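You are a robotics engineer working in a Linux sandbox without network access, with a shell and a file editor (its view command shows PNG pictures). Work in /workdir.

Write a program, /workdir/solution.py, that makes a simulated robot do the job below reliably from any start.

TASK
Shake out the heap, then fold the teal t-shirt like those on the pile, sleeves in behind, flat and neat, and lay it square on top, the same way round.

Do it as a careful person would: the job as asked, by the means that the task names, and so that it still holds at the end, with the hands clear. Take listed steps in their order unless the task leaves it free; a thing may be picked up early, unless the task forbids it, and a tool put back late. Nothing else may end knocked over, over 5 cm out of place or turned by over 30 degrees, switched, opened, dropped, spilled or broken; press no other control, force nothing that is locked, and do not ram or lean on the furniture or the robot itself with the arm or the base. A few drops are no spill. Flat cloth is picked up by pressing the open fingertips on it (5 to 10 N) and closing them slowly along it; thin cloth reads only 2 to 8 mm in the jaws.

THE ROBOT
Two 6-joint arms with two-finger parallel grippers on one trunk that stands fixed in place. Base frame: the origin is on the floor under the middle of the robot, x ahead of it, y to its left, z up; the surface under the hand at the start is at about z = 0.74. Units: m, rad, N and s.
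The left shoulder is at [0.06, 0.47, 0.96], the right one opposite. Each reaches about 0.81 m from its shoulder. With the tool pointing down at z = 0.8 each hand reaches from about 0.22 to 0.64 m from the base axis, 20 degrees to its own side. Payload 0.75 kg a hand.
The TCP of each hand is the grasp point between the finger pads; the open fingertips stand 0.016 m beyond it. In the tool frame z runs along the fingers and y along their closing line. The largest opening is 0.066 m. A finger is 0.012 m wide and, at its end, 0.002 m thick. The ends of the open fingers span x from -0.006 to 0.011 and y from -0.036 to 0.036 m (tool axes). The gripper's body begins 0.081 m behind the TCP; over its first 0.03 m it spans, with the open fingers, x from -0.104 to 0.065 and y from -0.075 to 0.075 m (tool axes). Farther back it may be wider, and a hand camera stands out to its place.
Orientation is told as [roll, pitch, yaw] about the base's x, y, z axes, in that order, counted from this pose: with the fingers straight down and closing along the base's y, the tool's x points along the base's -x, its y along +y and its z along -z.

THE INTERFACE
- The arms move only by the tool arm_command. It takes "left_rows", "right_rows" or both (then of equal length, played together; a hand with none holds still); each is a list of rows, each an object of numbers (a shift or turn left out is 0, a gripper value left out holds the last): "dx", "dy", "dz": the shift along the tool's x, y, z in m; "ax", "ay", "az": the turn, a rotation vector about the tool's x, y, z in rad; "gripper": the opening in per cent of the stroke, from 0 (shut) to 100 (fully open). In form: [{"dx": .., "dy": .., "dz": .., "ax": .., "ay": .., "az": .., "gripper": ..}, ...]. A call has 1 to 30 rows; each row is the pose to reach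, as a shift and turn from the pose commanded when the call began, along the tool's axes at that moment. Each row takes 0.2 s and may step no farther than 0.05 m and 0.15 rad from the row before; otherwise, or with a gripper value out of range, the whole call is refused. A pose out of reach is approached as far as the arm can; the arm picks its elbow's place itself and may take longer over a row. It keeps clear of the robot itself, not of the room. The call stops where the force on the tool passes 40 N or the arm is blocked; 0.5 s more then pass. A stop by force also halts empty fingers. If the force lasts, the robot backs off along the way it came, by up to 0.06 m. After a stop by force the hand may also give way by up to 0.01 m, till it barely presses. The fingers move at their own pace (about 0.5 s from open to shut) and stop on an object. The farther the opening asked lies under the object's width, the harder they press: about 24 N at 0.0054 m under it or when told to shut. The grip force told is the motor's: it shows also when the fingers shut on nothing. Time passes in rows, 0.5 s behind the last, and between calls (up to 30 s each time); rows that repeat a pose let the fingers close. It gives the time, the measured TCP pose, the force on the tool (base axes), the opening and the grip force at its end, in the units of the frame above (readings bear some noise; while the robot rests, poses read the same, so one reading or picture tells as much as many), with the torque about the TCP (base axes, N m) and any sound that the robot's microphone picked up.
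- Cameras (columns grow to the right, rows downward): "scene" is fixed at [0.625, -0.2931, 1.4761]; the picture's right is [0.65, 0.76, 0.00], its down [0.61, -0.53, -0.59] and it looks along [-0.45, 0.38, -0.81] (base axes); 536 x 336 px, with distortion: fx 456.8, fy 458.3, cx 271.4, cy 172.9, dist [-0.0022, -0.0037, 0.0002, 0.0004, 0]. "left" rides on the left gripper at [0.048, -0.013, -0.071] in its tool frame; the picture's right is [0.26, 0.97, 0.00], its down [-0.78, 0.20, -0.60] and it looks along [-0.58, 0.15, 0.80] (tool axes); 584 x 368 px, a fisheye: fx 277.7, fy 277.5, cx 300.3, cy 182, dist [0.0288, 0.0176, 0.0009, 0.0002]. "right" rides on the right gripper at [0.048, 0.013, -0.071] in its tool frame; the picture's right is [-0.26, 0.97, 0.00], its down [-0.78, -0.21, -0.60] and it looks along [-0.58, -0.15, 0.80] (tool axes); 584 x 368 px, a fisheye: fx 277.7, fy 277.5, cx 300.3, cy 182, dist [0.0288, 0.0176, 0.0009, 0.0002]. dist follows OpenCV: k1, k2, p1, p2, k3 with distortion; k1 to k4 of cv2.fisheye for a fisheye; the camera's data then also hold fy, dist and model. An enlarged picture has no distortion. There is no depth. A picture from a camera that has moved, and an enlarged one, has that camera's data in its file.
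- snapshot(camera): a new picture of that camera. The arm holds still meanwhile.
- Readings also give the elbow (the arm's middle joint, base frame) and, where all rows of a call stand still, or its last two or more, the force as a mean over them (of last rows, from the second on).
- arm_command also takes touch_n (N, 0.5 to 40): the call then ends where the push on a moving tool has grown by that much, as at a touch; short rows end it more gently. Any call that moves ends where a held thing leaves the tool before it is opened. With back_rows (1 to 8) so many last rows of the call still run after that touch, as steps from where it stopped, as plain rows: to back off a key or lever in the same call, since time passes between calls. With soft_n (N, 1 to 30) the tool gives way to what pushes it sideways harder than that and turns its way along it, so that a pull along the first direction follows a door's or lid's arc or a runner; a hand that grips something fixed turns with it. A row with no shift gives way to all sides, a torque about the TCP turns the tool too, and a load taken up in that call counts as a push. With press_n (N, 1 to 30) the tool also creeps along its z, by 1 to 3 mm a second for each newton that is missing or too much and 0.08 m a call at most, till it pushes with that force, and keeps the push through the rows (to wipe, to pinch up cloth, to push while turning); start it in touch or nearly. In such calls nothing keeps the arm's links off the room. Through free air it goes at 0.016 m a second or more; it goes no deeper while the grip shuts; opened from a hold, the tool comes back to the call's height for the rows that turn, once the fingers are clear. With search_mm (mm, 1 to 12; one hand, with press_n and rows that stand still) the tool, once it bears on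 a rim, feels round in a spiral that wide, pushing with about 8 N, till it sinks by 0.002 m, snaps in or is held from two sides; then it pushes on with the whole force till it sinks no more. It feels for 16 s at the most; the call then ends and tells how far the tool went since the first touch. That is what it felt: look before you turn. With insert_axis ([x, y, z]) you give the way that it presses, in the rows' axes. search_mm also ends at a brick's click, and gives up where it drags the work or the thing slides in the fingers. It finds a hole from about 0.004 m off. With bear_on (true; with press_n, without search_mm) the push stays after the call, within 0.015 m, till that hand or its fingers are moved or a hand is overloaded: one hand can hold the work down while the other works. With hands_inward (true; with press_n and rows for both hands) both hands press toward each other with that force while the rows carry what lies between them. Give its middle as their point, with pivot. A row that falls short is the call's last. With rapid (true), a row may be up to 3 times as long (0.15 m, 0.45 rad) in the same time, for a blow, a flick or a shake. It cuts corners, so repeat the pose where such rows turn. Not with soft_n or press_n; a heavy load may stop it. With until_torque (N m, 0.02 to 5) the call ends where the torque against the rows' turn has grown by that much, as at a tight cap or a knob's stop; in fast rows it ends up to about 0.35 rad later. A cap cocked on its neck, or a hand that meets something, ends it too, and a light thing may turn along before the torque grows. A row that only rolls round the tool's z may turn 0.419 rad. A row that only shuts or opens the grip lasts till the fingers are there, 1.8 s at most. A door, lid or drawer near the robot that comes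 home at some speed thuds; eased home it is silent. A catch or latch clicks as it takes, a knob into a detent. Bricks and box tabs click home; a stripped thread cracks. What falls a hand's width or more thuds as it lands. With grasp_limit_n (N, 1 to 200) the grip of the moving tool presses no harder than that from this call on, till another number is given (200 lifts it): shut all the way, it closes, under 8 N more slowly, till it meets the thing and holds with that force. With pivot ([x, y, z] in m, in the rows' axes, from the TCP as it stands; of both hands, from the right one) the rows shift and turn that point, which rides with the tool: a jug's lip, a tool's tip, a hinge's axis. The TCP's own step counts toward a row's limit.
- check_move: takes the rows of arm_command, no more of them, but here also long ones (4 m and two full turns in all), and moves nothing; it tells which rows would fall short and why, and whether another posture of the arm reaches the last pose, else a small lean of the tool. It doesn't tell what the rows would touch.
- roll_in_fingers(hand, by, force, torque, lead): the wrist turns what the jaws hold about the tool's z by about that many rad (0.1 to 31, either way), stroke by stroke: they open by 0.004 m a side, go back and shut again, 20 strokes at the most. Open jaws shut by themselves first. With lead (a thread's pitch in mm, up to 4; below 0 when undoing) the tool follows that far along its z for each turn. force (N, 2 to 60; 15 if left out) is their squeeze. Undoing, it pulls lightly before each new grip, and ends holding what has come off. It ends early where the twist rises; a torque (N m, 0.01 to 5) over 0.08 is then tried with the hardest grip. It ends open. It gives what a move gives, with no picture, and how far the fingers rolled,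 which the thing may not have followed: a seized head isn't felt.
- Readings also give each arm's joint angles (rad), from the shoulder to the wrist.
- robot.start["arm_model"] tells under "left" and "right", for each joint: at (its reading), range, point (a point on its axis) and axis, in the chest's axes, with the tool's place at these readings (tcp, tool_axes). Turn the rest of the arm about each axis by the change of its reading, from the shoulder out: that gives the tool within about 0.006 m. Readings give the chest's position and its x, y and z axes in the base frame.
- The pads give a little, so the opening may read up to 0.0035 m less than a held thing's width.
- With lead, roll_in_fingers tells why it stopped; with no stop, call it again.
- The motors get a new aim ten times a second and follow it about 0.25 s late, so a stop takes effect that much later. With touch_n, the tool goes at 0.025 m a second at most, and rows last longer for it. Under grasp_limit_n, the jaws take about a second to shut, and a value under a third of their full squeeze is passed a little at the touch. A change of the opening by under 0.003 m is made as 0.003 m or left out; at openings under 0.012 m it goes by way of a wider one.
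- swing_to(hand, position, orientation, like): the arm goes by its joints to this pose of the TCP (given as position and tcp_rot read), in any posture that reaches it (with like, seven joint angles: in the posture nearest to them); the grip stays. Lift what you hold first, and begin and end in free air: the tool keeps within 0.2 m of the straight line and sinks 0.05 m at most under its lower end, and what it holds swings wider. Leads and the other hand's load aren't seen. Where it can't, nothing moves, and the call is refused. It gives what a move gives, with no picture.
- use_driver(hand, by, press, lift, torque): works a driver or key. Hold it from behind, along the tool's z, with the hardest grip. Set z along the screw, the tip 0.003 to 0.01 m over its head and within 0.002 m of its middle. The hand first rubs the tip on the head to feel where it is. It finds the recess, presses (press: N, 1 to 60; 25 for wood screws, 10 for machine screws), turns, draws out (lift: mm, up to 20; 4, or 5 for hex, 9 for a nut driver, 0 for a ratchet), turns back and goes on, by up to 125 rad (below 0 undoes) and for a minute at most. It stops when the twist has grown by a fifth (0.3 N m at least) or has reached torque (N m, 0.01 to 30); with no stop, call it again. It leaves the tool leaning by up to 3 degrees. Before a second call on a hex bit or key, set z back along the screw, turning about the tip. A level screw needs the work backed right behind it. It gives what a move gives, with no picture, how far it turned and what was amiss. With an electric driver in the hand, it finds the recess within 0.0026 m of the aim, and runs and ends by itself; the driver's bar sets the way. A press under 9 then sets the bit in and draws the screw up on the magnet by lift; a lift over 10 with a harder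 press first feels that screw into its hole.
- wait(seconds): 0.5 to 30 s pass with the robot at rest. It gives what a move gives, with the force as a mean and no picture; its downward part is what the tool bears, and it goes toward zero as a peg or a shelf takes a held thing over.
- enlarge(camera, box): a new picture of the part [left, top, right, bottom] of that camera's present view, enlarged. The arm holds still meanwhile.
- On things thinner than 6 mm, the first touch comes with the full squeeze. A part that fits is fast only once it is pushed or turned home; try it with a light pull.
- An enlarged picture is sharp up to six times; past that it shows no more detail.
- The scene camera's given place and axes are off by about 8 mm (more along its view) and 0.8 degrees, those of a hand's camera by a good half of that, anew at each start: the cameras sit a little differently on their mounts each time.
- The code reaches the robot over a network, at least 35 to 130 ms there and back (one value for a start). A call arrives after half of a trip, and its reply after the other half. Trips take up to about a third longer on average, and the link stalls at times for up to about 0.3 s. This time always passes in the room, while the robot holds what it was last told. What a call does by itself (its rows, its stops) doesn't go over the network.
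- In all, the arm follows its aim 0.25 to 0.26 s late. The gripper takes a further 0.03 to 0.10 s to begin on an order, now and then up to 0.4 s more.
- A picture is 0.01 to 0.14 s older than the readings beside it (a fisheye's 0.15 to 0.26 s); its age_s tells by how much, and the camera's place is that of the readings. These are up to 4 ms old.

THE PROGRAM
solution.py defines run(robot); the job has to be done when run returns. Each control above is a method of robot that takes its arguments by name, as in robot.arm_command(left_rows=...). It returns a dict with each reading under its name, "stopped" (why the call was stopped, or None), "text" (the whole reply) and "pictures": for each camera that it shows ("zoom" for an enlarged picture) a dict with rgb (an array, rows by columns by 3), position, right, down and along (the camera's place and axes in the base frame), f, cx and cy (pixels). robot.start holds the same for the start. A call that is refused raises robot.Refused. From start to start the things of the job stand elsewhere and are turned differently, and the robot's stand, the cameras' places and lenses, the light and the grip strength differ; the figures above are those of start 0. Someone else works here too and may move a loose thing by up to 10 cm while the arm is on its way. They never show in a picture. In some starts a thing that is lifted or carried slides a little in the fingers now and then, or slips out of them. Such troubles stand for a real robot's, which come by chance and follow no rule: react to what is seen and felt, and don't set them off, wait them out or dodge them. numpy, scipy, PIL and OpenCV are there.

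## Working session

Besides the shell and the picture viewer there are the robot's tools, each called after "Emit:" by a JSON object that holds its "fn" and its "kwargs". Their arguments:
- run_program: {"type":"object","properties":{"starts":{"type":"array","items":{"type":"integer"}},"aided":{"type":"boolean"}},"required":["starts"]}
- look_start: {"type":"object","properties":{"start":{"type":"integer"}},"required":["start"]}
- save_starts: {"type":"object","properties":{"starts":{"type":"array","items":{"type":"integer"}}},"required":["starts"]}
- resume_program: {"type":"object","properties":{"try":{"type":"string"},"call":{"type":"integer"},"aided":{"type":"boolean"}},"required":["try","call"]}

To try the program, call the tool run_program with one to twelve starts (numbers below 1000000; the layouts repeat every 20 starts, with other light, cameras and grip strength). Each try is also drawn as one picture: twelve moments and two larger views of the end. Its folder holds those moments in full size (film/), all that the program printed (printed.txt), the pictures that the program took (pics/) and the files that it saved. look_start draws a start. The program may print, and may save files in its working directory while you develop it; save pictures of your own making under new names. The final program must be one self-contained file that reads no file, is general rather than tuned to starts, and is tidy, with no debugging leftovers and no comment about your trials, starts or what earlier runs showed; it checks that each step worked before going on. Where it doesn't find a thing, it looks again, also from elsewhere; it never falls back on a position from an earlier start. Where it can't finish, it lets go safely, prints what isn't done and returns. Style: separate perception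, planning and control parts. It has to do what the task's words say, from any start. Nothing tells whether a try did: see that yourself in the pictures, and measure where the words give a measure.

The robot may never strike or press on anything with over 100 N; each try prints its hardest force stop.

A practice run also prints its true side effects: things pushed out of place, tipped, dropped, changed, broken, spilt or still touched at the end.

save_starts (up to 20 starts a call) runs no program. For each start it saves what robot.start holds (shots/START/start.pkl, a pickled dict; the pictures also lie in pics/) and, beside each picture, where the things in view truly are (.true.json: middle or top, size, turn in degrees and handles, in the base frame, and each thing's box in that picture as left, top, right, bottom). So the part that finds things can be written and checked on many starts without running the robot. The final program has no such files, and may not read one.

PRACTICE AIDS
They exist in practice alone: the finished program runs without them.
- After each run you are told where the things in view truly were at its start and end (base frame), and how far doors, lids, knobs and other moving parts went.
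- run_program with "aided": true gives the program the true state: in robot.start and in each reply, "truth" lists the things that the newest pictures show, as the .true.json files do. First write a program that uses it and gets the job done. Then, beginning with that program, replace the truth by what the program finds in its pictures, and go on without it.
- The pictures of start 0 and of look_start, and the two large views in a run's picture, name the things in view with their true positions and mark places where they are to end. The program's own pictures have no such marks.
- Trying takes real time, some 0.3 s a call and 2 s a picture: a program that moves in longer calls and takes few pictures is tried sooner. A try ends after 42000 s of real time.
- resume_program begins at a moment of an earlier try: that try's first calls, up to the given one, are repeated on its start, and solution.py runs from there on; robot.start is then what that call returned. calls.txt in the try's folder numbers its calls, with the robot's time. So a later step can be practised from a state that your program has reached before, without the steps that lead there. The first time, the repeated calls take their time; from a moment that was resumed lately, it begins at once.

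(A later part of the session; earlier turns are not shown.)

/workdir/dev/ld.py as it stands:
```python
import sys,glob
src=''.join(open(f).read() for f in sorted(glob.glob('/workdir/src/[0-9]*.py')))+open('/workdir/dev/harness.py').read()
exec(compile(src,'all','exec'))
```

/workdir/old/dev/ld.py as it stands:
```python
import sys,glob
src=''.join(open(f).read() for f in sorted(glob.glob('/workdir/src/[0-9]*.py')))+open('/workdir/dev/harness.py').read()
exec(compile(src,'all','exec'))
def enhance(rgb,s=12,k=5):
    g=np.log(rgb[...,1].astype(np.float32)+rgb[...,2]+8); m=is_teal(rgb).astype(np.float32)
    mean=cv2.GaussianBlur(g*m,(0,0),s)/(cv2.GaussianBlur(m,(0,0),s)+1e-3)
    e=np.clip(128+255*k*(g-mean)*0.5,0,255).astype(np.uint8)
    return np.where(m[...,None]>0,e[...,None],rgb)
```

```bash
cd /workdir && for s in 0 1 2 3 4 5 6 7 8 9 10 11; do echo "== $s"; grep -E "#|STOP" runs/035_start$s/log.txt | grep -vE "LOOK|pinched|END" | cut -c1-150 | awk '{ if ($2=="SHIRT") print "   S",$4,$6,$8,$10,$12,$14,$15,$17; else print $0}' | tail -n 14; done
```

```text
== 0
  # CAL 0.9077966101694915 [[0.001, 0.001, -0.002, -0.018, 0.004, 0.039], [-0.003, 0.002, -0.005, 0.021, -0.015, 0.008]]
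   S False False False False False [0.0, 0.0] -0.2
  # HANG [[0.468, -0.161], [0.459, 0.021], [0.496, -0.15]]
  # TROUBLE <run_path>.Trouble: an arm was stopped on its way
  # TROUBLE <run_path>.Trouble: an arm was stopped on its way
== 1
161 arm_command t=251.1 real=24 touch_n=4 STOP=stopped in row 4 (left hand): the force on the tool changed by as much as was asked; the commanded pose
  # span 0.268
   S True True True False False [0.0, 0.691] 3.52
  # LAY shoulders {'left': [0.319, 0.028], 'right': [0.356, -0.207]} [0.157, 0.2, -1.0, 0.294, -0.095] [-1.042, 0.727]
178 arm_command t=274.6 real=26 touch_n=4 STOP=stopped in row 3 (right hand): the force on the tool changed by as much as was asked; the commanded pos
  # span 0.251
   S True True True False False [0.347, 0.455] 2.72
  # LAY hem {'left': [0.616, 0.124], 'right': [0.673, -0.145]} [0.21, 0.22, 1.0, 0.651, -0.019] [-0.557, 0.487]
  # span 0.312
   S True True True False False [0.301, 0.669] 3.28
  # STROKE right [0.355, -0.259] [0.327, -0.142] 0.1
  # STROKE left [0.286, 0.024] [0.314, -0.093] 0.1
  # STROKE right [0.331, -0.181] [0.424, -0.313] 0.035
  # STROKE left [0.299, -0.043] [0.316, 0.104] 0.035
== 2
  # LAY shoulders {'left': [0.279, 0.077], 'right': [0.302, -0.168]} [0.093, 1.5, 1.0, 0.4, 0.04] [-1.662, -0.305]
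113 arm_command t=175.9 real=19 touch_n=4 STOP=stopped in row 3 (right hand): the force on the tool changed by as much as was asked; the commanded pos
  # span 0.254
   S True True False False False [0.0, 0.513] 0.55
  # LAY shoulders {'left': [0.528, 0.04], 'right': [0.272, 0.038]} [-1.563, 0.08, -1.0, 0.289, -0.051] [-1.643, 0.276]
129 arm_command t=201.9 real=23 touch_n=4 STOP=stopped in row 4 (left hand): the force on the tool changed by as much as was asked; the commanded pose
  # span 0.266
   S True True False False False [0.361, 0.594] 0.39
  # LAY hem {'left': [0.58, 0.123], 'right': [0.613, -0.131]} [0.129, 0.08, 1.0, 0.653, -0.022] [-0.588, 0.55]
146 arm_command t=227.7 real=25 touch_n=4 STOP=stopped in row 4 (left hand): the force on the tool changed by as much as was asked; the commanded pose
  # span 0.27
   S True True True False True [0.296, 0.0] 2.61
  # STROKE right [0.318, -0.171] [0.317, -0.078] 0.14
  # STROKE left [0.293, 0.062] [0.312, -0.029] 0.14
== 3
   S False False False False False [0.0, 0.032] 0.52
  # HANG [[0.333, -0.248], [0.312, -0.058], [0.561, -0.37]]
   S False False False True False [0.0, 0.0] 0.76
  # HANG [[0.41, -0.096], [0.327, -0.223], [0.337, -0.316]]
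   S False False False True False [0.0, 0.0] 0.2
  # LAY ends {'left': [0.453, -0.128], 'right': [0.41, -0.503]} [-0.112, 0.0, 1.0, 0.55, -0.161] [-0.99, -0.095]
215 arm_command t=358.9 real=25 touch_n=4 STOP=stopped in row 4 (right hand): the force on the tool changed by as much as was asked; the commanded pos
  # span 0.463
   S False False True False False [1.008, 0.156] 2.24
  # LAY shoulders {'left': [0.475, 0.02], 'right': [0.295, -0.141]} [-0.84, 0.26, -1.0, 0.296, -0.112] [-1.426, 0.35]
232 arm_command t=388.0 real=21 touch_n=4 STOP=stopped in row 4 (right hand): the force on the tool changed by as much as was asked; the commanded pos
  # span 0.268
   S True True True False False [0.879, 0.505] 2.4
  # OUT OF TIME
== 4
114 arm_command t=180.4 real=40 touch_n=4 STOP=stopped in row 4 (right hand): the force on the tool changed by as much as was asked; the commanded pos
  # span 0.272
   S True True False False False [0.758, 0.052] 0.74
  # LAY hem {'left': [0.568, 0.12], 'right': [0.635, -0.131]} [0.26, 0.2, 1.0, 0.652, -0.023] [-0.604, 0.533]
131 arm_command t=205.6 real=13 touch_n=4 STOP=stopped in row 2 (right hand): the force on the tool changed by as much as was asked; the commanded pos
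  # span 0.25
   S True True True False True [0.332, 0.0] 2.55
  # STROKE right [0.31, -0.192] [0.312, -0.096] 0.115
  # STROKE left [0.283, 0.041] [0.304, -0.046] 0.115
  # STROKE right [0.39, -0.199] [0.394, -0.275] 0.035
  # STROKE left [0.294, -0.014] [0.325, 0.15] 0.035
   S True True True False False [0.083, 0.0] 2.02
  # STROKE right [0.258, -0.062] [0.296, 0.021] 0.115
  # STROKE left [0.322, 0.144] [0.311, 0.068] 0.115
== 5
   S False False False False False [0.0, 0.0] 0.61
  # LAY ends {'left': [0.329, -0.07], 'right': [0.42, -0.502]} [0.207, 0.0, 1.0, 0.55, -0.09] [-0.808, 0.21]
185 arm_command t=305.6 real=10 touch_n=4 STOP=stopped in row 1 (right hand): the force on the tool changed by as much as was asked; the commanded pos
  # span 0.438
   S False False True False False [1.037, 0.035] 2.46
  # LAY shoulders {'left': [0.498, 0.096], 'right': [0.316, -0.059]} [-0.867, 0.12, -1.0, 0.291, -0.054] [-1.307, 0.413]
201 arm_command t=330.2 real=19 rapid=True STOP=stopped in row 4 (right hand): the held thing left the tool; the commanded pose is now the measured on
  # TROUBLE <run_path>.Trouble: an arm was stopped on its way
   S False False False False False [0.0, 0.526] 0.5
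  # HANG [[0.535, -0.261], [0.35, -0.127], [0.284, -0.094]]
   S False False False False False [0.0, 0.0] 1.0
  # HANG [[0.451, -0.05], [0.371, -0.148], [0.341, -0.22]]
   S False False False True False [0.0, 0.0] 0.44
  # OUT OF TIME
== 6
  # span 0.295
   S True True True False True [0.549, 0.49] 2.98
  # STROKE right [0.309, -0.192] [0.315, -0.095] 0.14
  # STROKE left [0.283, 0.045] [0.309, -0.046] 0.14
  # STROKE right [0.387, -0.207] [0.392, -0.277] 0.035
  # STROKE left [0.34, 0.007] [0.337, 0.149] 0.035
   S True True True False False [0.992, 0.816] 2.96
  # STROKE right [0.636, -0.186] [0.632, -0.083] 0.04
  # STROKE left [0.588, 0.114] [0.593, -0.0] 0.04
  # STROKE right [0.383, -0.239] [0.376, -0.072] 0.05
  # STROKE left [0.386, 0.156] [0.394, -0.039] 0.05
  # STRIP {'shoulders': [0.09, -0.097], 'middle': [0.095, -0.102], 'hem': [0.09, -0.094]} [0.187, 0.197, 0.183] 0.416
  # HALVE {'left': 0.0747519966734712, 'right': 0.07842072508669057}
  # CLAMP packet [0.558, -0.052, 15.576, 0.231, 0.205] share 1.0000000000000002 {'left': -1.5707963267948966, 'right': np.float64(1.2000000000000002)}
== 7
  # span 0.222
   S True True True False True [0.241, 0.386] 3.27
  # STROKE right [0.323, -0.192] [0.316, -0.098] 0.115
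  # STROKE left [0.279, 0.039] [0.306, -0.049] 0.115
  # STROKE right [0.402, -0.198] [0.405, -0.275] 0.035
  # STROKE left [0.325, 0.042] [0.321, 0.147] 0.035
   S True True True False False [0.839, 1.031] 2.55
  # STROKE right [0.394, -0.284] [0.359, -0.09] 0.05
  # STROKE left [0.316, 0.145] [0.362, -0.108] 0.05
  # STROKE right [0.643, -0.17] [0.628, -0.089] 0.04
  # STROKE left [0.598, 0.078] [0.606, 0.034] 0.04
  # STRIP {'shoulders': [0.102, -0.092], 'middle': [0.106, -0.098], 'hem': [0.089, -0.104]} [0.194, 0.204, 0.194] 0.431
  # HALVE {'left': 0.07766258490182028, 'right': 0.07753174758638043}
  # CLAMP packet [0.534, -0.039, 15.807, 0.236, 0.203] share 1.0000000000000002 {'left': -1.5707963267948966, 'right': np.float64(1.5)} {'left': 0.66,
== 8
  # span 0.253
   S True True True False True [0.653, 0.521] 3.65
  # STROKE right [0.285, -0.166] [0.292, -0.072] 0.115
  # STROKE left [0.274, 0.071] [0.289, -0.022] 0.115
  # STROKE right [0.357, -0.179] [0.354, -0.259] 0.035
  # STROKE left [0.345, 0.053] [0.334, 0.17] 0.035
   S True True True False False [0.969, 0.833] 3.33
  # STROKE right [0.601, -0.174] [0.596, -0.048] 0.04
  # STROKE left [0.591, 0.126] [0.594, 0.027] 0.04
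  # STROKE right [0.363, -0.211] [0.357, -0.047] 0.05
  # STROKE left [0.345, 0.16] [0.351, -0.003] 0.05
  # STRIP {'shoulders': [0.09, -0.085], 'middle': [0.098, -0.094], 'hem': [0.084, -0.082]} [0.175, 0.192, 0.166] 0.429
  # HALVE {'left': 0.07188975154405115, 'right': 0.06540362314806797}
  # CLAMP packet [0.489, -0.027, 1.306, 0.212, 0.188] share 1.0000000000000002 {'left': -1.5707963267948966, 'right': np.float64(1.5)} {'left': 0.66, 
== 9
   S True True True False True [0.279, 0.878] 3.4
  # STROKE right [0.364, -0.24] [0.324, -0.131] 0.1
  # STROKE right [0.37, -0.201] [0.426, -0.3] 0.035
   S True True True False False [0.898, 0.48] 3.19
  # STROKE left [0.283, 0.038] [0.304, -0.077] 0.1
  # STROKE left [0.313, -0.01] [0.313, 0.12] 0.035
   S True True False False False [0.612, 0.0] 1.7
  # STROKE right [0.59, -0.146] [0.594, -0.062] 0.04
  # STROKE left [0.604, 0.108] [0.601, 0.061] 0.04
  # STROKE right [0.326, -0.196] [0.336, -0.003] 0.05
  # STROKE left [0.318, 0.111] [0.318, 0.109] 0.05
  # STRIP {'shoulders': [0.088, -0.111], 'middle': [0.098, -0.109], 'hem': [0.087, -0.092]} [0.198, 0.208, 0.179] 0.429
  # HALVE {'left': 0.07247634592703629, 'right': 0.08000012168640921}
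  # CLAMP packet [0.504, -0.009, -6.763, 0.22, 0.193] share 1.0000000000000002 {'left': -1.5707963267948966, 'right': np.float64(1.5)} {'left': 0.78, 
== 10
  # HANG [[0.335, -0.069], [0.419, -0.074], [0.342, -0.362]]
   S False False False False False [0.0, 0.0] -0.11
  # LAY ends {'left': [0.301, -0.066], 'right': [0.415, -0.504]} [0.256, 0.0, 1.0, 0.55, -0.119] [-0.849, 0.204]
80 arm_command t=130.2 real=47 touch_n=4 STOP=stopped in row 4 (right hand): the force on the tool changed by as much as was asked; the commanded pose
  # span 0.53
   S False False True True False [0.0, 0.0] 3.47
  # LAY shoulders {'left': [0.308, -0.137], 'right': [0.452, -0.33]} [0.642, 1.5, 1.0, 0.4, 0.04] [-1.483, 0.043]
98 arm_command t=155.4 real=20 touch_n=4 STOP=stopped in row 3 (right hand): the force on the tool changed by as much as was asked; the commanded pose
  # span 0.256
   S True True False False False [0.092, 0.594] 0.22
  # LAY shoulders {'left': [0.528, 0.039], 'right': [0.273, 0.038]} [-1.568, 0.22, -1.0, 0.295, -0.089] [-1.644, -0.025]
114 arm_command t=180.3 real=27 touch_n=4 STOP=stopped in row 3 (right hand): the force on the tool changed by as much as was asked; the commanded pos
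  # span 0.253
  # TROUBLE <run_path>.Trouble: an arm was stopped on its way
== 11
  # span 0.297
   S True True True False True [0.56, 0.495] 3.21
  # STROKE right [0.312, -0.186] [0.306, -0.094] 0.115
  # STROKE left [0.273, 0.045] [0.299, -0.045] 0.115
  # STROKE right [0.347, -0.202] [0.382, -0.276] 0.035
  # STROKE left [0.332, 0.051] [0.326, 0.151] 0.035
   S True True True False True [1.02, 0.848] 3.17
  # STROKE right [0.373, -0.277] [0.351, -0.027] 0.05
  # STROKE left [0.328, 0.155] [0.345, -0.046] 0.05
  # STROKE right [0.633, -0.149] [0.628, -0.088] 0.04
  # STROKE left [0.614, 0.068] [0.614, 0.069] 0.04
  # STRIP {'shoulders': [0.093, -0.091], 'middle': [0.102, -0.097], 'hem': [0.097, -0.108]} [0.184, 0.198, 0.205] 0.43
  # HALVE {'left': 0.07814000472961526, 'right': 0.06955685739345975}
  # CLAMP packet [0.54, -0.028, 5.921, 0.234, 0.201] share 1.0000000000000002 {'left': -1.5707963267948966, 'right': np.float64(1.05)} {'left': 0.78, 
```

View /workdir/runs/035_start6/film.png

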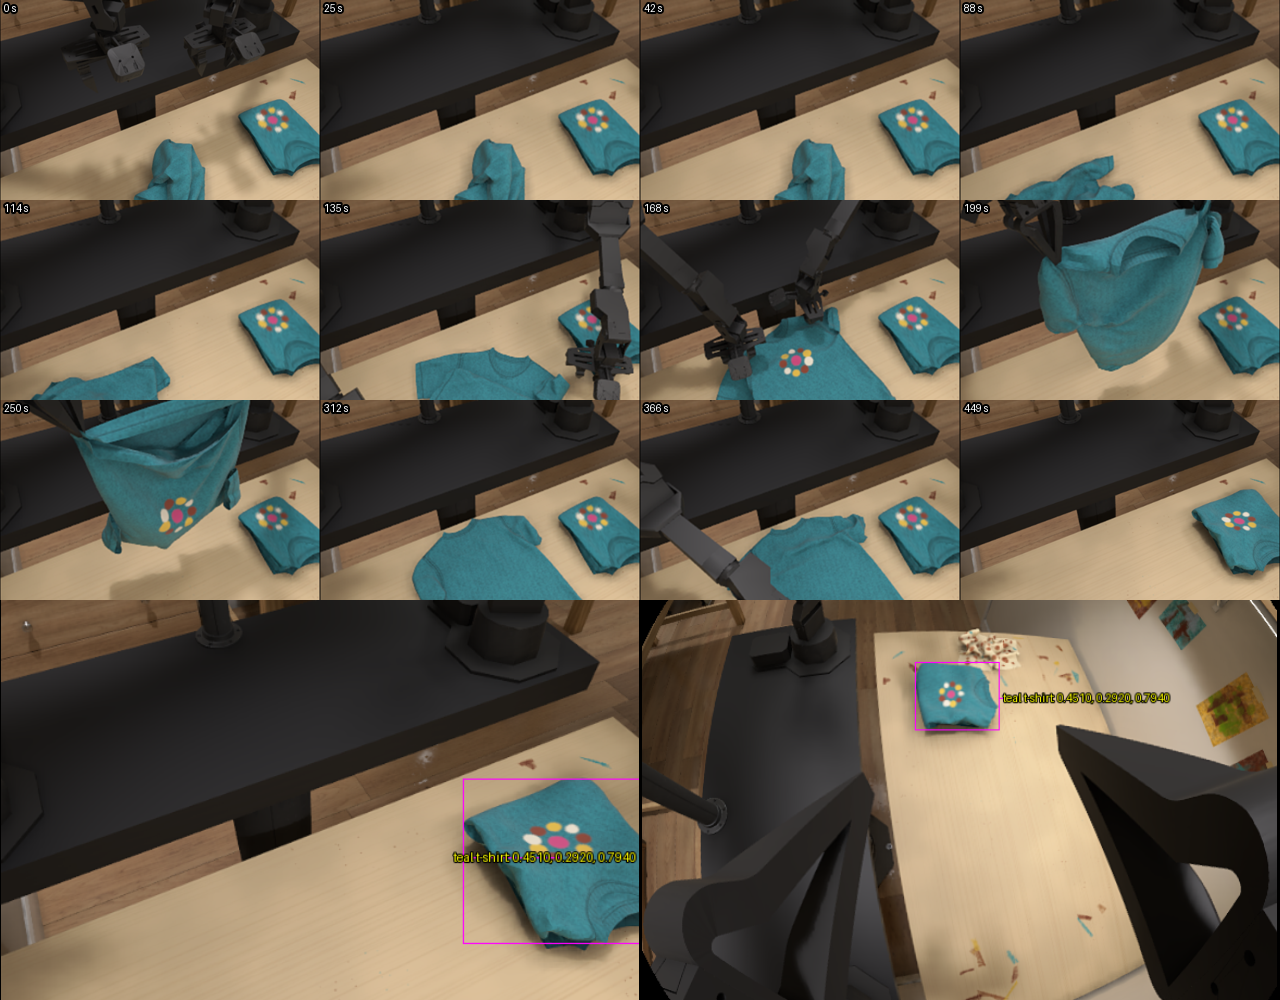

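```bash
cd /workdir && for s in 0 10 1 2 4; do echo "== $s"; tail -n 16 runs/035_start$s/log.txt | grep -v END | cut -c1-330; done; for s in 6 7 8 9 11; do ls runs/035_start$s/views_* | tail -n 7 | tr '\n' ' '; echo; done
```

```text
== 0
46 arm_command t=73.0 real=8  | r n=3 [0.4727, -0.1617, 0.7598] F=[-0.7, -0.9, 6.0] w=0.033 
47 arm_command t=74.0 real=15 grasp_limit_n=25 | r n=1 [0.4728, -0.1601, 0.7599] F=[-0.7, -1.0, 10.2] w=0.0046 
  # pinched [([0.475, -0.156, 0.743], [-0.7, -1.0, 10.2], 0.0046)]
48 arm_command t=76.4 real=39 rapid=True | r n=9 [0.4217, -0.1071, 1.3885] F=[1.1, 0.9, 0.0] w=0.0042 
49 arm_command t=81.5 real=71 rapid=True | r n=8 [0.4258, -0.098, 1.3823] F=[3.0, 3.4, 5.4] w=0.0042 
50 arm_command t=83.4 real=29 rapid=True | r n=15 [0.4203, -0.1341, 1.1405] F=[6.6, 6.9, 8.0] w=0.0042 right hand out of reach, approached as far as the arm can: row 7 (row 7: joint 3, 5 at its end (1 is at the shoulder); short by 0.051 m and 0.175 rad)
  # TROUBLE <run_path>.Trouble: an arm was stopped on its way
51 arm_command t=85.2 real=20 rapid=True | l n=6 [0.2915, 0.4526, 1.1407] F=[0.6, -0.6, 1.0] w=0.0659 
52 arm_command t=85.9 real=7  | r n=8 [0.4202, -0.1339, 1.1389] F=[7.6, 7.6, 9.5] w=0.0042 right hand out of reach, approached as far as the arm can: row 1 (row 1: joint 3, 5 at its end (1 is at the shoulder); short by 0.024 m and 0.017 rad)
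53 arm_command t=86.9 real=15  | l n=1 [0.2902, 0.4552, 1.1393] F=[1.5, -0.6, 1.5] w=0.04 | r n=1 [0.4203, -0.1339, 1.1386] F=[7.4, 6.9, 9.0] w=0.0402 
54 arm_command t=87.7 real=9  | l n=3 [0.2887, 0.4558, 1.16] F=[-1.2, -0.8, -2.4] w=0.04 | r n=3 [0.4209, -0.1334, 1.1386] F=[7.4, 6.8, 7.5] w=0.0402 right hand out of reach, approached as far as the arm can: row 1 (row 1: joint 3, 5 at its end (1 is at the shoulder); short by 0.025 m and 0.122 rad)
55 arm_command t=88.9 real=8 rapid=True | l n=9 [0.3166, 0.4216, 1.1967] F=[-1.5, 1.0, -2.4] w=0.0659 | r n=9 [0.419, -0.1336, 1.1432] F=[4.1, 4.8, 3.9] w=0.0659 right hand out of reach, approached as far as the arm can: row 1 (row 1: joint 3, 5 at its end (1 is at the shoulder); short by 0.029 m and 0.262 rad)
  # TROUBLE <run_path>.Trouble: an arm was stopped on its way
56 arm_command t=89.9 real=1  | l n=1 [0.3167, 0.4216, 1.1967] F=[-1.7, 0.1, -1.4] w=0.04 | r n=1 [0.4186, -0.1344, 1.1512] F=[0.8, 0.5, 0.9] w=0.04 
57 arm_command t=90.7 real=1  | l n=3 [0.3165, 0.4213, 1.2172] F=[-1.2, -0.4, -1.4] w=0.04 | r n=3 [0.4174, -0.1361, 1.1511] F=[5.7, 5.4, 5.7] w=0.04 right hand out of reach, approached as far as the arm can: row 1 (row 1: joint 3, 5 at its end (1 is at the shoulder); short by 0.016 m and 0.105 rad)
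== 10
  # pinched [([0.529, 0.026, 0.745], [1.0, -0.9, 9.0], 0.0036), ([0.282, 0.037, 0.74], [0.7, 0.0, 9.7], 0.0024)]
112 arm_command t=177.4 real=50 rapid=True | l n=10 [0.3938, 0.028, 1.2217] F=[3.0, -3.0, 3.8] w=0.0032 | r n=10 [0.4586, -0.21, 1.2233] F=[-1.3, -1.1, -2.5] w=0.0024 
113 arm_command t=178.5 real=18  | l n=2 [0.3909, 0.033, 1.2205] F=[2.5, -5.6, 2.7] w=0.0032 | r n=2 [0.4586, -0.214, 1.2204] F=[4.4, 2.9, 2.8] w=0.0024 
114 arm_command t=180.3 real=27 touch_n=4 STOP=stopped in row 3 (right hand): the force on the tool changed by as much as was asked; the commanded pose now lies on the row's line, as far along as the tool got | l n=4 [0.3826, 0.0453, 1.2215] F=[-0.7, 0.0, -3.3] w=0.0032 | r n=4 [0.4515, -0.2136, 1.2192] F=[-3.0, 0.2, -3.8] w=0.0
115 arm_command t=182.8 real=39 rapid=True | l n=8 [0.3857, 0.0429, 1.2161] F=[-1.6, 2.0, -3.5] w=0.0032 | r n=8 [0.4552, -0.2115, 1.2089] F=[-3.6, -1.2, -4.3] w=0.0024 
116 arm_command t=186.2 real=65 rapid=True | l n=13 [0.2805, 0.0299, 0.7912] F=[0.5, -1.8, 1.4] w=0.0032 | r n=13 [0.3409, -0.2117, 0.7921] F=[0.8, 3.8, -1.5] w=0.0024 
117 arm_command t=187.2 real=20  | l n=2 [0.2735, 0.0271, 0.7658] F=[0.4, 0.4, 9.5] w=0.0032 | r n=2 [0.3282, -0.2153, 0.7628] F=[0.8, 1.7, 1.9] w=0.0024 
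118 arm_command t=188.0 real=13  | r n=1 [0.3283, -0.2155, 0.7581] F=[0.3, 1.4, 5.5] w=0.0024 
119 arm_command t=189.4 real=21  | l n=4 [0.2726, 0.0285, 0.7634] F=[0.7, 1.0, 10.6] w=0.0352 | r n=4 [0.3271, -0.2163, 0.7572] F=[-0.6, 0.9, 5.4] w=0.0356 
120 arm_command t=190.6 real=15  | l n=3 [0.269, 0.0295, 0.838] F=[0.0, 0.1, -1.1] w=0.0356 | r n=3 [0.3281, -0.2166, 0.8402] F=[-0.7, -0.2, -1.0] w=0.0356 
  # span 0.253
121 arm_command t=193.1 real=8 rapid=True | l n=11 [0.2831, 0.1978, 1.4386] F=[-1.1, 0.3, -3.4] w=0.0656 | r n=11 [0.2727, -0.2049, 1.4228] F=[-0.9, 0.1, -1.9] w=0.0656 right hand out of reach, approached as far as the arm can: row 9 (row 9: the arm is stretched; short by 0.013 m and 0.052 rad)
  # TROUBLE <run_path>.Trouble: an arm was stopped on its way
122 arm_command t=194.9 real=1  | l n=1 [0.2835, 0.1975, 1.4384] F=[1.4, -0.5, 3.8] w=0.04 | r n=1 [0.2727, -0.2055, 1.4235] F=[0.1, 1.0, 0.4] w=0.0396 
123 arm_command t=196.3 real=1  | l n=4 [0.2816, 0.2023, 1.509] F=[-1.7, 1.6, -2.8] w=0.04 | r n=4 [0.2718, -0.2033, 1.4883] F=[1.2, 1.6, 4.4] w=0.0396 
== 1
234 arm_command t=352.8 real=2 rapid=True | l n=8 [0.3035, -0.0393, 0.8256] F=[0.1, -0.8, 0.3] w=0.0332 
235 arm_command t=354.0 real=1  | l n=3 [0.3032, -0.0378, 0.7627] F=[0.5, 0.1, 1.6] w=0.0332 
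236 arm_command t=354.9 real=1  | l n=1 [0.3032, -0.0378, 0.76] F=[-3.6, 6.4, 10.4] w=0.0336 
237 arm_command t=357.1 real=1 grasp_limit_n=25 | l n=1 [0.3033, -0.0362, 0.7599] F=[-2.4, 7.1, 13.1] w=0.0 
238 arm_command t=358.0 real=1 rapid=True | l n=1 [0.31, -0.038, 0.822] F=[-0.1, -0.4, -1.4] w=0.033 
239 arm_command t=359.2 real=1  | l n=3 [0.3105, -0.0386, 0.761] F=[-1.4, 1.6, 0.8] w=0.033 
240 arm_command t=359.9 real=1  | l n=1 [0.3107, -0.039, 0.76] F=[-4.1, 8.0, 10.5] w=0.0338 
241 arm_command t=362.1 real=2 grasp_limit_n=25 | l n=1 [0.3113, -0.0393, 0.7601] F=[-2.6, 4.6, 11.7] w=0.0 
242 arm_command t=363.4 real=1 rapid=True | l n=1 [0.3185, -0.041, 0.824] F=[-0.3, 0.2, -1.0] w=0.033 
243 arm_command t=364.6 real=1  | l n=3 [0.3198, -0.0407, 0.7617] F=[-0.7, 0.7, 0.7] w=0.033 
244 arm_command t=365.4 real=1  | l n=1 [0.3201, -0.0417, 0.7602] F=[-1.6, 3.8, 8.3] w=0.0334 
245 arm_command t=367.2 real=1 grasp_limit_n=25 | l n=1 [0.3205, -0.0399, 0.7603] F=[-5.3, 9.8, 11.3] w=0.0 
  # TROUBLE <run_path>.Trouble: the cloth could not be pinched
246 arm_command t=368.2 real=1  | l n=1 [0.3199, -0.0355, 0.7601] F=[-4.6, 12.0, 17.6] w=0.0374 | r n=1 [0.4004, -0.3257, 0.9674] F=[0.3, 0.1, -0.4] w=0.04 
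247 arm_command t=369.4 real=1  | l n=3 [0.3192, -0.0348, 0.8284] F=[0.4, -0.6, -0.7] w=0.04 | r n=3 [0.3998, -0.3233, 1.0463] F=[-0.3, -0.1, -1.4] w=0.04 
== 2
163 arm_command t=251.0 real=1 rapid=True | r n=3 [0.3976, -0.3064, 0.9673] F=[1.8, 1.4, 1.0] w=0.0248 
  # STROKE left [0.293, 0.062] [0.312, -0.029] 0.14
164 arm_command t=253.0 real=1 rapid=True | l n=7 [0.287, 0.0659, 0.8223] F=[0.3, -0.5, -0.1] w=0.0329 
165 arm_command t=254.2 real=4  | l n=3 [0.289, 0.0662, 0.7605] F=[-0.7, 0.0, 3.9] w=0.0327 
166 arm_command t=254.9 real=9  | l n=1 [0.2899, 0.065, 0.7601] F=[-1.1, 1.3, 9.5] w=0.0324 
167 arm_command t=256.5 real=14 grasp_limit_n=25 | l n=1 [0.2909, 0.063, 0.759] F=[0.3, -1.5, 9.1] w=0.0 
168 arm_command t=257.3 real=6 rapid=True | l n=1 [0.2981, 0.0646, 0.8183] F=[0.5, -0.3, -0.9] w=0.0329 
169 arm_command t=258.5 real=4  | l n=3 [0.299, 0.0649, 0.7628] F=[-1.4, 1.8, 7.2] w=0.0329 
170 arm_command t=260.0 real=17 grasp_limit_n=25 | l n=1 [0.2996, 0.0641, 0.761] F=[0.4, -1.0, 3.5] w=0.0 
171 arm_command t=260.8 real=7 rapid=True | l n=1 [0.3037, 0.0609, 0.8196] F=[-0.6, 0.3, -0.8] w=0.0329 
172 arm_command t=262.0 real=9  | l n=3 [0.3043, 0.0613, 0.7632] F=[-0.1, 1.4, 4.9] w=0.0329 
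173 arm_command t=267.6 real=67 grasp_limit_n=25 | l n=1 [0.3046, 0.061, 0.7632] F=[-0.5, 1.3, 5.3] w=0.0 
  # TROUBLE <run_path>.Trouble: the cloth could not be pinched
174 arm_command t=268.6 real=15  | l n=1 [0.3047, 0.0612, 0.763] F=[0.1, 0.5, 4.4] w=0.0398 | r n=1 [0.3959, -0.3071, 0.9673] F=[2.8, 1.8, 0.2] w=0.0398 
175 arm_command t=269.7 real=14  | l n=3 [0.3039, 0.0606, 0.8375] F=[-0.3, -0.1, -1.1] w=0.04 | r n=3 [0.3955, -0.3067, 1.0469] F=[0.3, 0.6, -1.3] w=0.0398 
== 4
186 arm_command t=280.2 real=1 rapid=True | l n=8 [0.3211, 0.1378, 0.8193] F=[-0.8, 0.4, 1.0] w=0.033 
187 arm_command t=281.4 real=2  | l n=3 [0.3211, 0.1396, 0.7577] F=[0.6, 0.1, 1.7] w=0.033 
188 arm_command t=282.2 real=4  | l n=1 [0.3215, 0.1394, 0.7566] F=[-2.4, 3.8, 13.0] w=0.033 
189 arm_command t=284.2 real=3 grasp_limit_n=25 | l n=1 [0.3217, 0.1389, 0.7566] F=[-2.1, 3.9, 13.8] w=0.0 
190 arm_command t=285.5 real=3 rapid=True | l n=1 [0.3268, 0.1312, 0.816] F=[-0.4, -0.2, -1.6] w=0.033 
191 arm_command t=286.7 real=4  | l n=3 [0.3255, 0.132, 0.7581] F=[-0.6, -0.6, 0.7] w=0.033 
192 arm_command t=287.5 real=10  | l n=1 [0.3257, 0.1318, 0.7565] F=[-3.2, 4.4, 13.2] w=0.033 
193 arm_command t=289.5 real=10 grasp_limit_n=25 | l n=1 [0.3264, 0.1317, 0.7567] F=[-1.3, 4.4, 15.3] w=0.0 
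194 arm_command t=290.8 real=2 rapid=True | l n=1 [0.3305, 0.1269, 0.8163] F=[-0.1, 0.0, -1.5] w=0.033 
195 arm_command t=291.9 real=5  | l n=3 [0.3309, 0.1256, 0.7584] F=[0.4, -0.1, 3.8] w=0.033 
196 arm_command t=292.7 real=10  | l n=1 [0.332, 0.125, 0.7579] F=[-2.1, 1.2, 10.1] w=0.0328 
197 arm_command t=294.3 real=20 grasp_limit_n=25 | l n=1 [0.3318, 0.1228, 0.7578] F=[-1.1, 0.1, 9.3] w=0.0 
  # TROUBLE <run_path>.Trouble: the cloth could not be pinched
198 arm_command t=296.1 real=20  | l n=1 [0.3314, 0.124, 0.7581] F=[-0.1, 1.1, 1.9] w=0.04 | r n=1 [0.3932, -0.2987, 0.965] F=[1.4, 1.6, -0.1] w=0.04 
199 arm_command t=297.3 real=11  | l n=3 [0.3303, 0.1269, 0.8324] F=[-1.0, 0.4, -1.3] w=0.04 | r n=3 [0.3975, -0.3008, 1.0433] F=[0.2, 0.6, -0.9] w=0.04 
runs/035_start6/views_205.pkl runs/035_start6/views_224.pkl runs/035_start6/views_242.pkl runs/035_start6/views_260.pkl runs/035_start6/views_278.pkl runs/035_start6/views_292.pkl runs/035_start6/views_302.pkl 
runs/035_start7/views_208.pkl runs/035_start7/views_227.pkl runs/035_start7/views_246.pkl runs/035_start7/views_265.pkl runs/035_start7/views_287.pkl runs/035_start7/views_301.pkl runs/035_start7/views_311.pkl 
runs/035_start8/views_177.pkl runs/035_start8/views_196.pkl runs/035_start8/views_216.pkl runs/035_start8/views_235.pkl runs/035_start8/views_253.pkl runs/035_start8/views_268.pkl runs/035_start8/views_278.pkl 
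runs/035_start9/views_165.pkl runs/035_start9/views_176.pkl runs/035_start9/views_187.pkl runs/035_start9/views_204.pkl runs/035_start9/views_221.pkl runs/035_start9/views_234.pkl runs/035_start9/views_244.pkl 
runs/035_start11/views_146.pkl runs/035_start11/views_163.pkl runs/035_start11/views_182.pkl runs/035_start11/views_201.pkl runs/035_start11/views_219.pkl runs/035_start11/views_233.pkl runs/035_start11/views_243.pkl 
```

```bash
cd /workdir && F=""; for s in 6 7 8 11; do F="$F $(ls runs/035_start$s/views_* | tail -n 7 | head -n 5 | tr '\n' ' ')"; done; python3 dev/sheet.py 0.7 5 $F
```

```text
20 (1512, 1890, 3)
```

View /workdir/m.png

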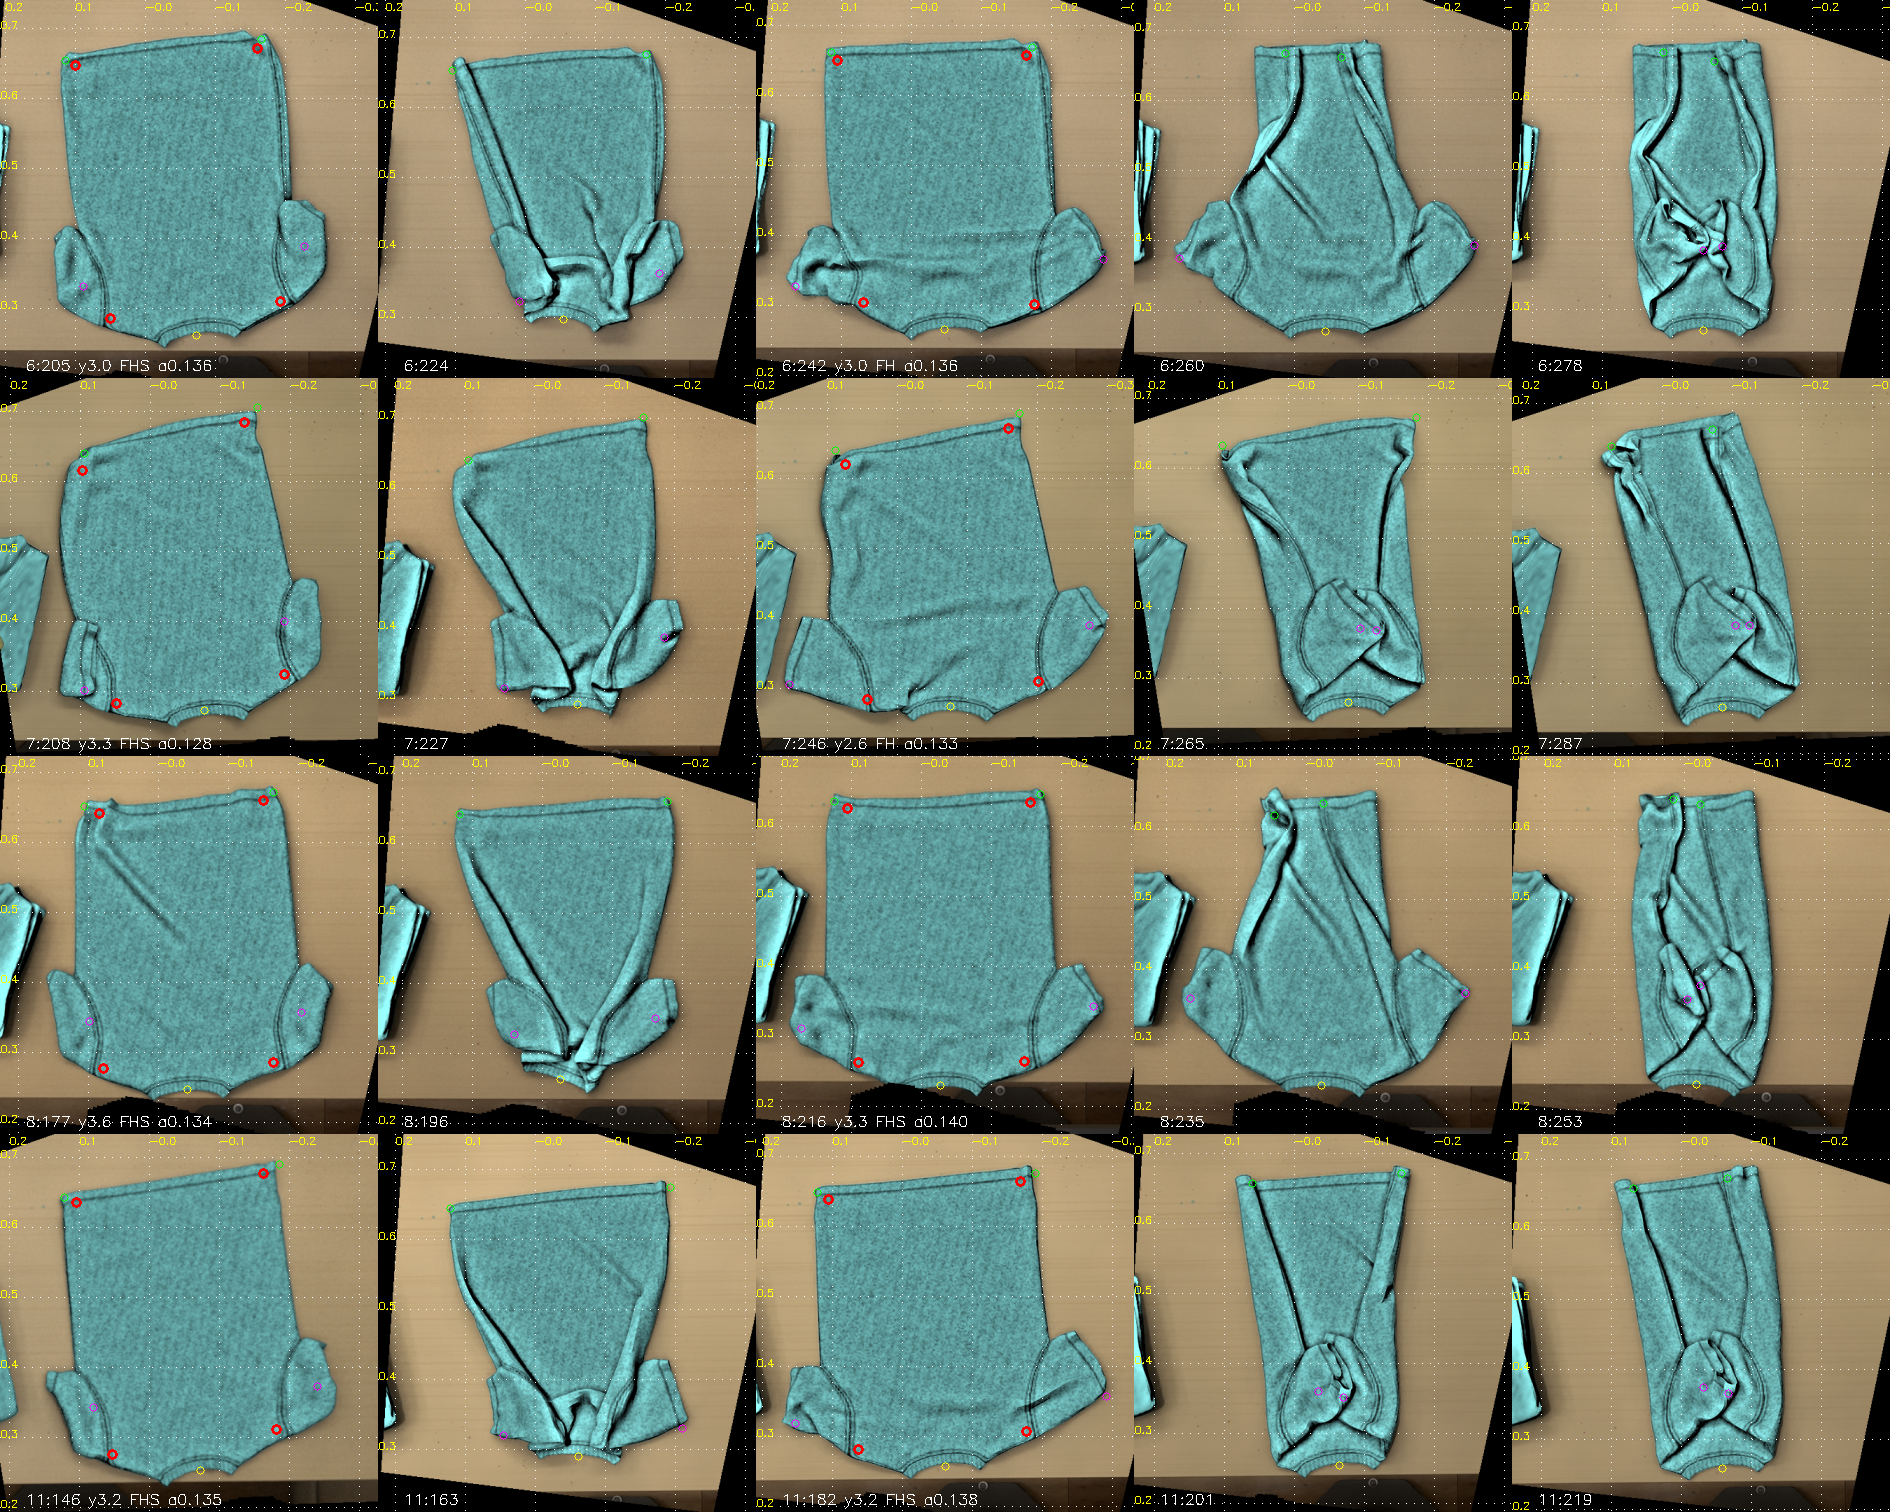

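```bash
cd /workdir && F=""; for k in 2 1; do for s in 6 7 8 9 11; do F="$F $(ls runs/035_start$s/views_* | tail -n $k | head -n 1 | tr '\n' ' ')"; done; done; BOX=0.16 python3 dev/sheet.py 1.2 5 $F; for s in 6 7 8 9 11; do grep END runs/035_start$s/log.txt | cut -c1-900; done
```

```text
10 (768, 1920, 3)
  # END 448.4 [{'name': 'teal t-shirt', 'centre': [0.451, 0.292, 0.794], 'corners': [[0.369, 0.402, 0.806], [0.354, 0.184, 0.795], [0.544, 0.186, 0.765], [0.568, 0.395, 0.785]], 'top_z': 0.821, 'own_corners': [[0.516, 0.343, 0.792], [0.502, 0.22, 0.793], [0.497, 0.276, 0.787], [0.459, 0.303, 0.793]], 'lies_open': 0.33, 'neck': [0.573, 0.3, 0.787]}, {'name': 'folded teal t-shirt', 'centre': [0.463, 0.297, 0.771], 'size': [0.189, 0.229, 0.021], 'yaw': -86.0, 'tilt': 0, 'foot_top_z': [0.761, 0.782]}, {'name': 'folded teal t-shirt', 'centre': [0.478, 0.29, 0.75], 'size': [0.189, 0.229, 0.021], 'yaw': -95.0, 'tilt': 0, 'foot_top_z': [0.738, 0.762]}]
  # END 497.6 [{'name': 'teal t-shirt', 'centre': [0.422, 0.248, 0.79], 'corners': [[0.334, 0.164, 0.774], [0.479, 0.112, 0.768], [0.539, 0.343, 0.784], [0.363, 0.369, 0.798]], 'top_z': 0.827, 'own_corners': [[0.48, 0.353, 0.783], [0.468, 0.184, 0.792], [0.449, 0.156, 0.772], [0.425, 0.28, 0.79]], 'lies_open': 0.32, 'neck': [0.534, 0.258, 0.777]}, {'name': 'folded teal t-shirt', 'centre': [0.417, 0.276, 0.771], 'size': [0.189, 0.229, 0.021], 'yaw': -103.0, 'tilt': 0, 'foot_top_z': [0.761, 0.782]}, {'name': 'folded teal t-shirt', 'centre': [0.429, 0.253, 0.75], 'size': [0.189, 0.229, 0.021], 'yaw': -103.0, 'tilt': 0, 'foot_top_z': [0.738, 0.762]}]
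  # END 403.3 [{'name': 'teal t-shirt', 'centre': [0.42, 0.269, 0.798], 'corners': [[0.311, 0.19, 0.795], [0.499, 0.169, 0.796], [0.532, 0.343, 0.784], [0.364, 0.389, 0.801]], 'top_z': 0.825, 'own_corners': [[0.505, 0.282, 0.79], [0.486, 0.219, 0.795], [0.427, 0.245, 0.787], [0.441, 0.317, 0.794]], 'lies_open': 0.28, 'neck': [0.528, 0.254, 0.783]}, {'name': 'folded teal t-shirt', 'centre': [0.436, 0.272, 0.771], 'size': [0.189, 0.229, 0.021], 'yaw': -103.0, 'tilt': 0, 'foot_top_z': [0.761, 0.782]}, {'name': 'folded teal t-shirt', 'centre': [0.446, 0.271, 0.75], 'size': [0.189, 0.229, 0.021], 'yaw': -106.0, 'tilt': 0, 'foot_top_z': [0.738, 0.762]}]
  # END 356.2 [{'name': 'teal t-shirt', 'centre': [0.378, 0.267, 0.796], 'corners': [[0.279, 0.359, 0.796], [0.303, 0.136, 0.796], [0.477, 0.166, 0.781], [0.485, 0.365, 0.782]], 'top_z': 0.826, 'own_corners': [[0.411, 0.367, 0.774], [0.425, 0.198, 0.794], [0.413, 0.258, 0.787], [0.389, 0.367, 0.802]], 'lies_open': 0.32, 'neck': [0.492, 0.288, 0.783]}, {'name': 'folded teal t-shirt', 'centre': [0.392, 0.261, 0.771], 'size': [0.189, 0.229, 0.021], 'yaw': -85.0, 'tilt': 0, 'foot_top_z': [0.761, 0.782]}, {'name': 'folded teal t-shirt', 'centre': [0.404, 0.268, 0.75], 'size': [0.189, 0.229, 0.021], 'yaw': -88.0, 'tilt': 0, 'foot_top_z': [0.738, 0.762]}]
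  # END 373.9 [{'name': 'teal t-shirt', 'centre': [0.395, 0.289, 0.797], 'corners': [[0.29, 0.365, 0.797], [0.325, 0.17, 0.799], [0.514, 0.212, 0.788], [0.488, 0.398, 0.787]], 'top_z': 0.828, 'own_corners': [[0.438, 0.385, 0.787], [0.458, 0.23, 0.793], [0.417, 0.323, 0.791], [0.421, 0.295, 0.792]], 'lies_open': 0.3, 'neck': [0.508, 0.313, 0.785]}, {'name': 'folded teal t-shirt', 'centre': [0.417, 0.291, 0.771], 'size': [0.189, 0.229, 0.021], 'yaw': -77.0, 'tilt': 0, 'foot_top_z': [0.761, 0.782]}, {'name': 'folded teal t-shirt', 'centre': [0.426, 0.304, 0.75], 'size': [0.189, 0.229, 0.021], 'yaw': -80.0, 'tilt': 0, 'foot_top_z': [0.738, 0.762]}]
```

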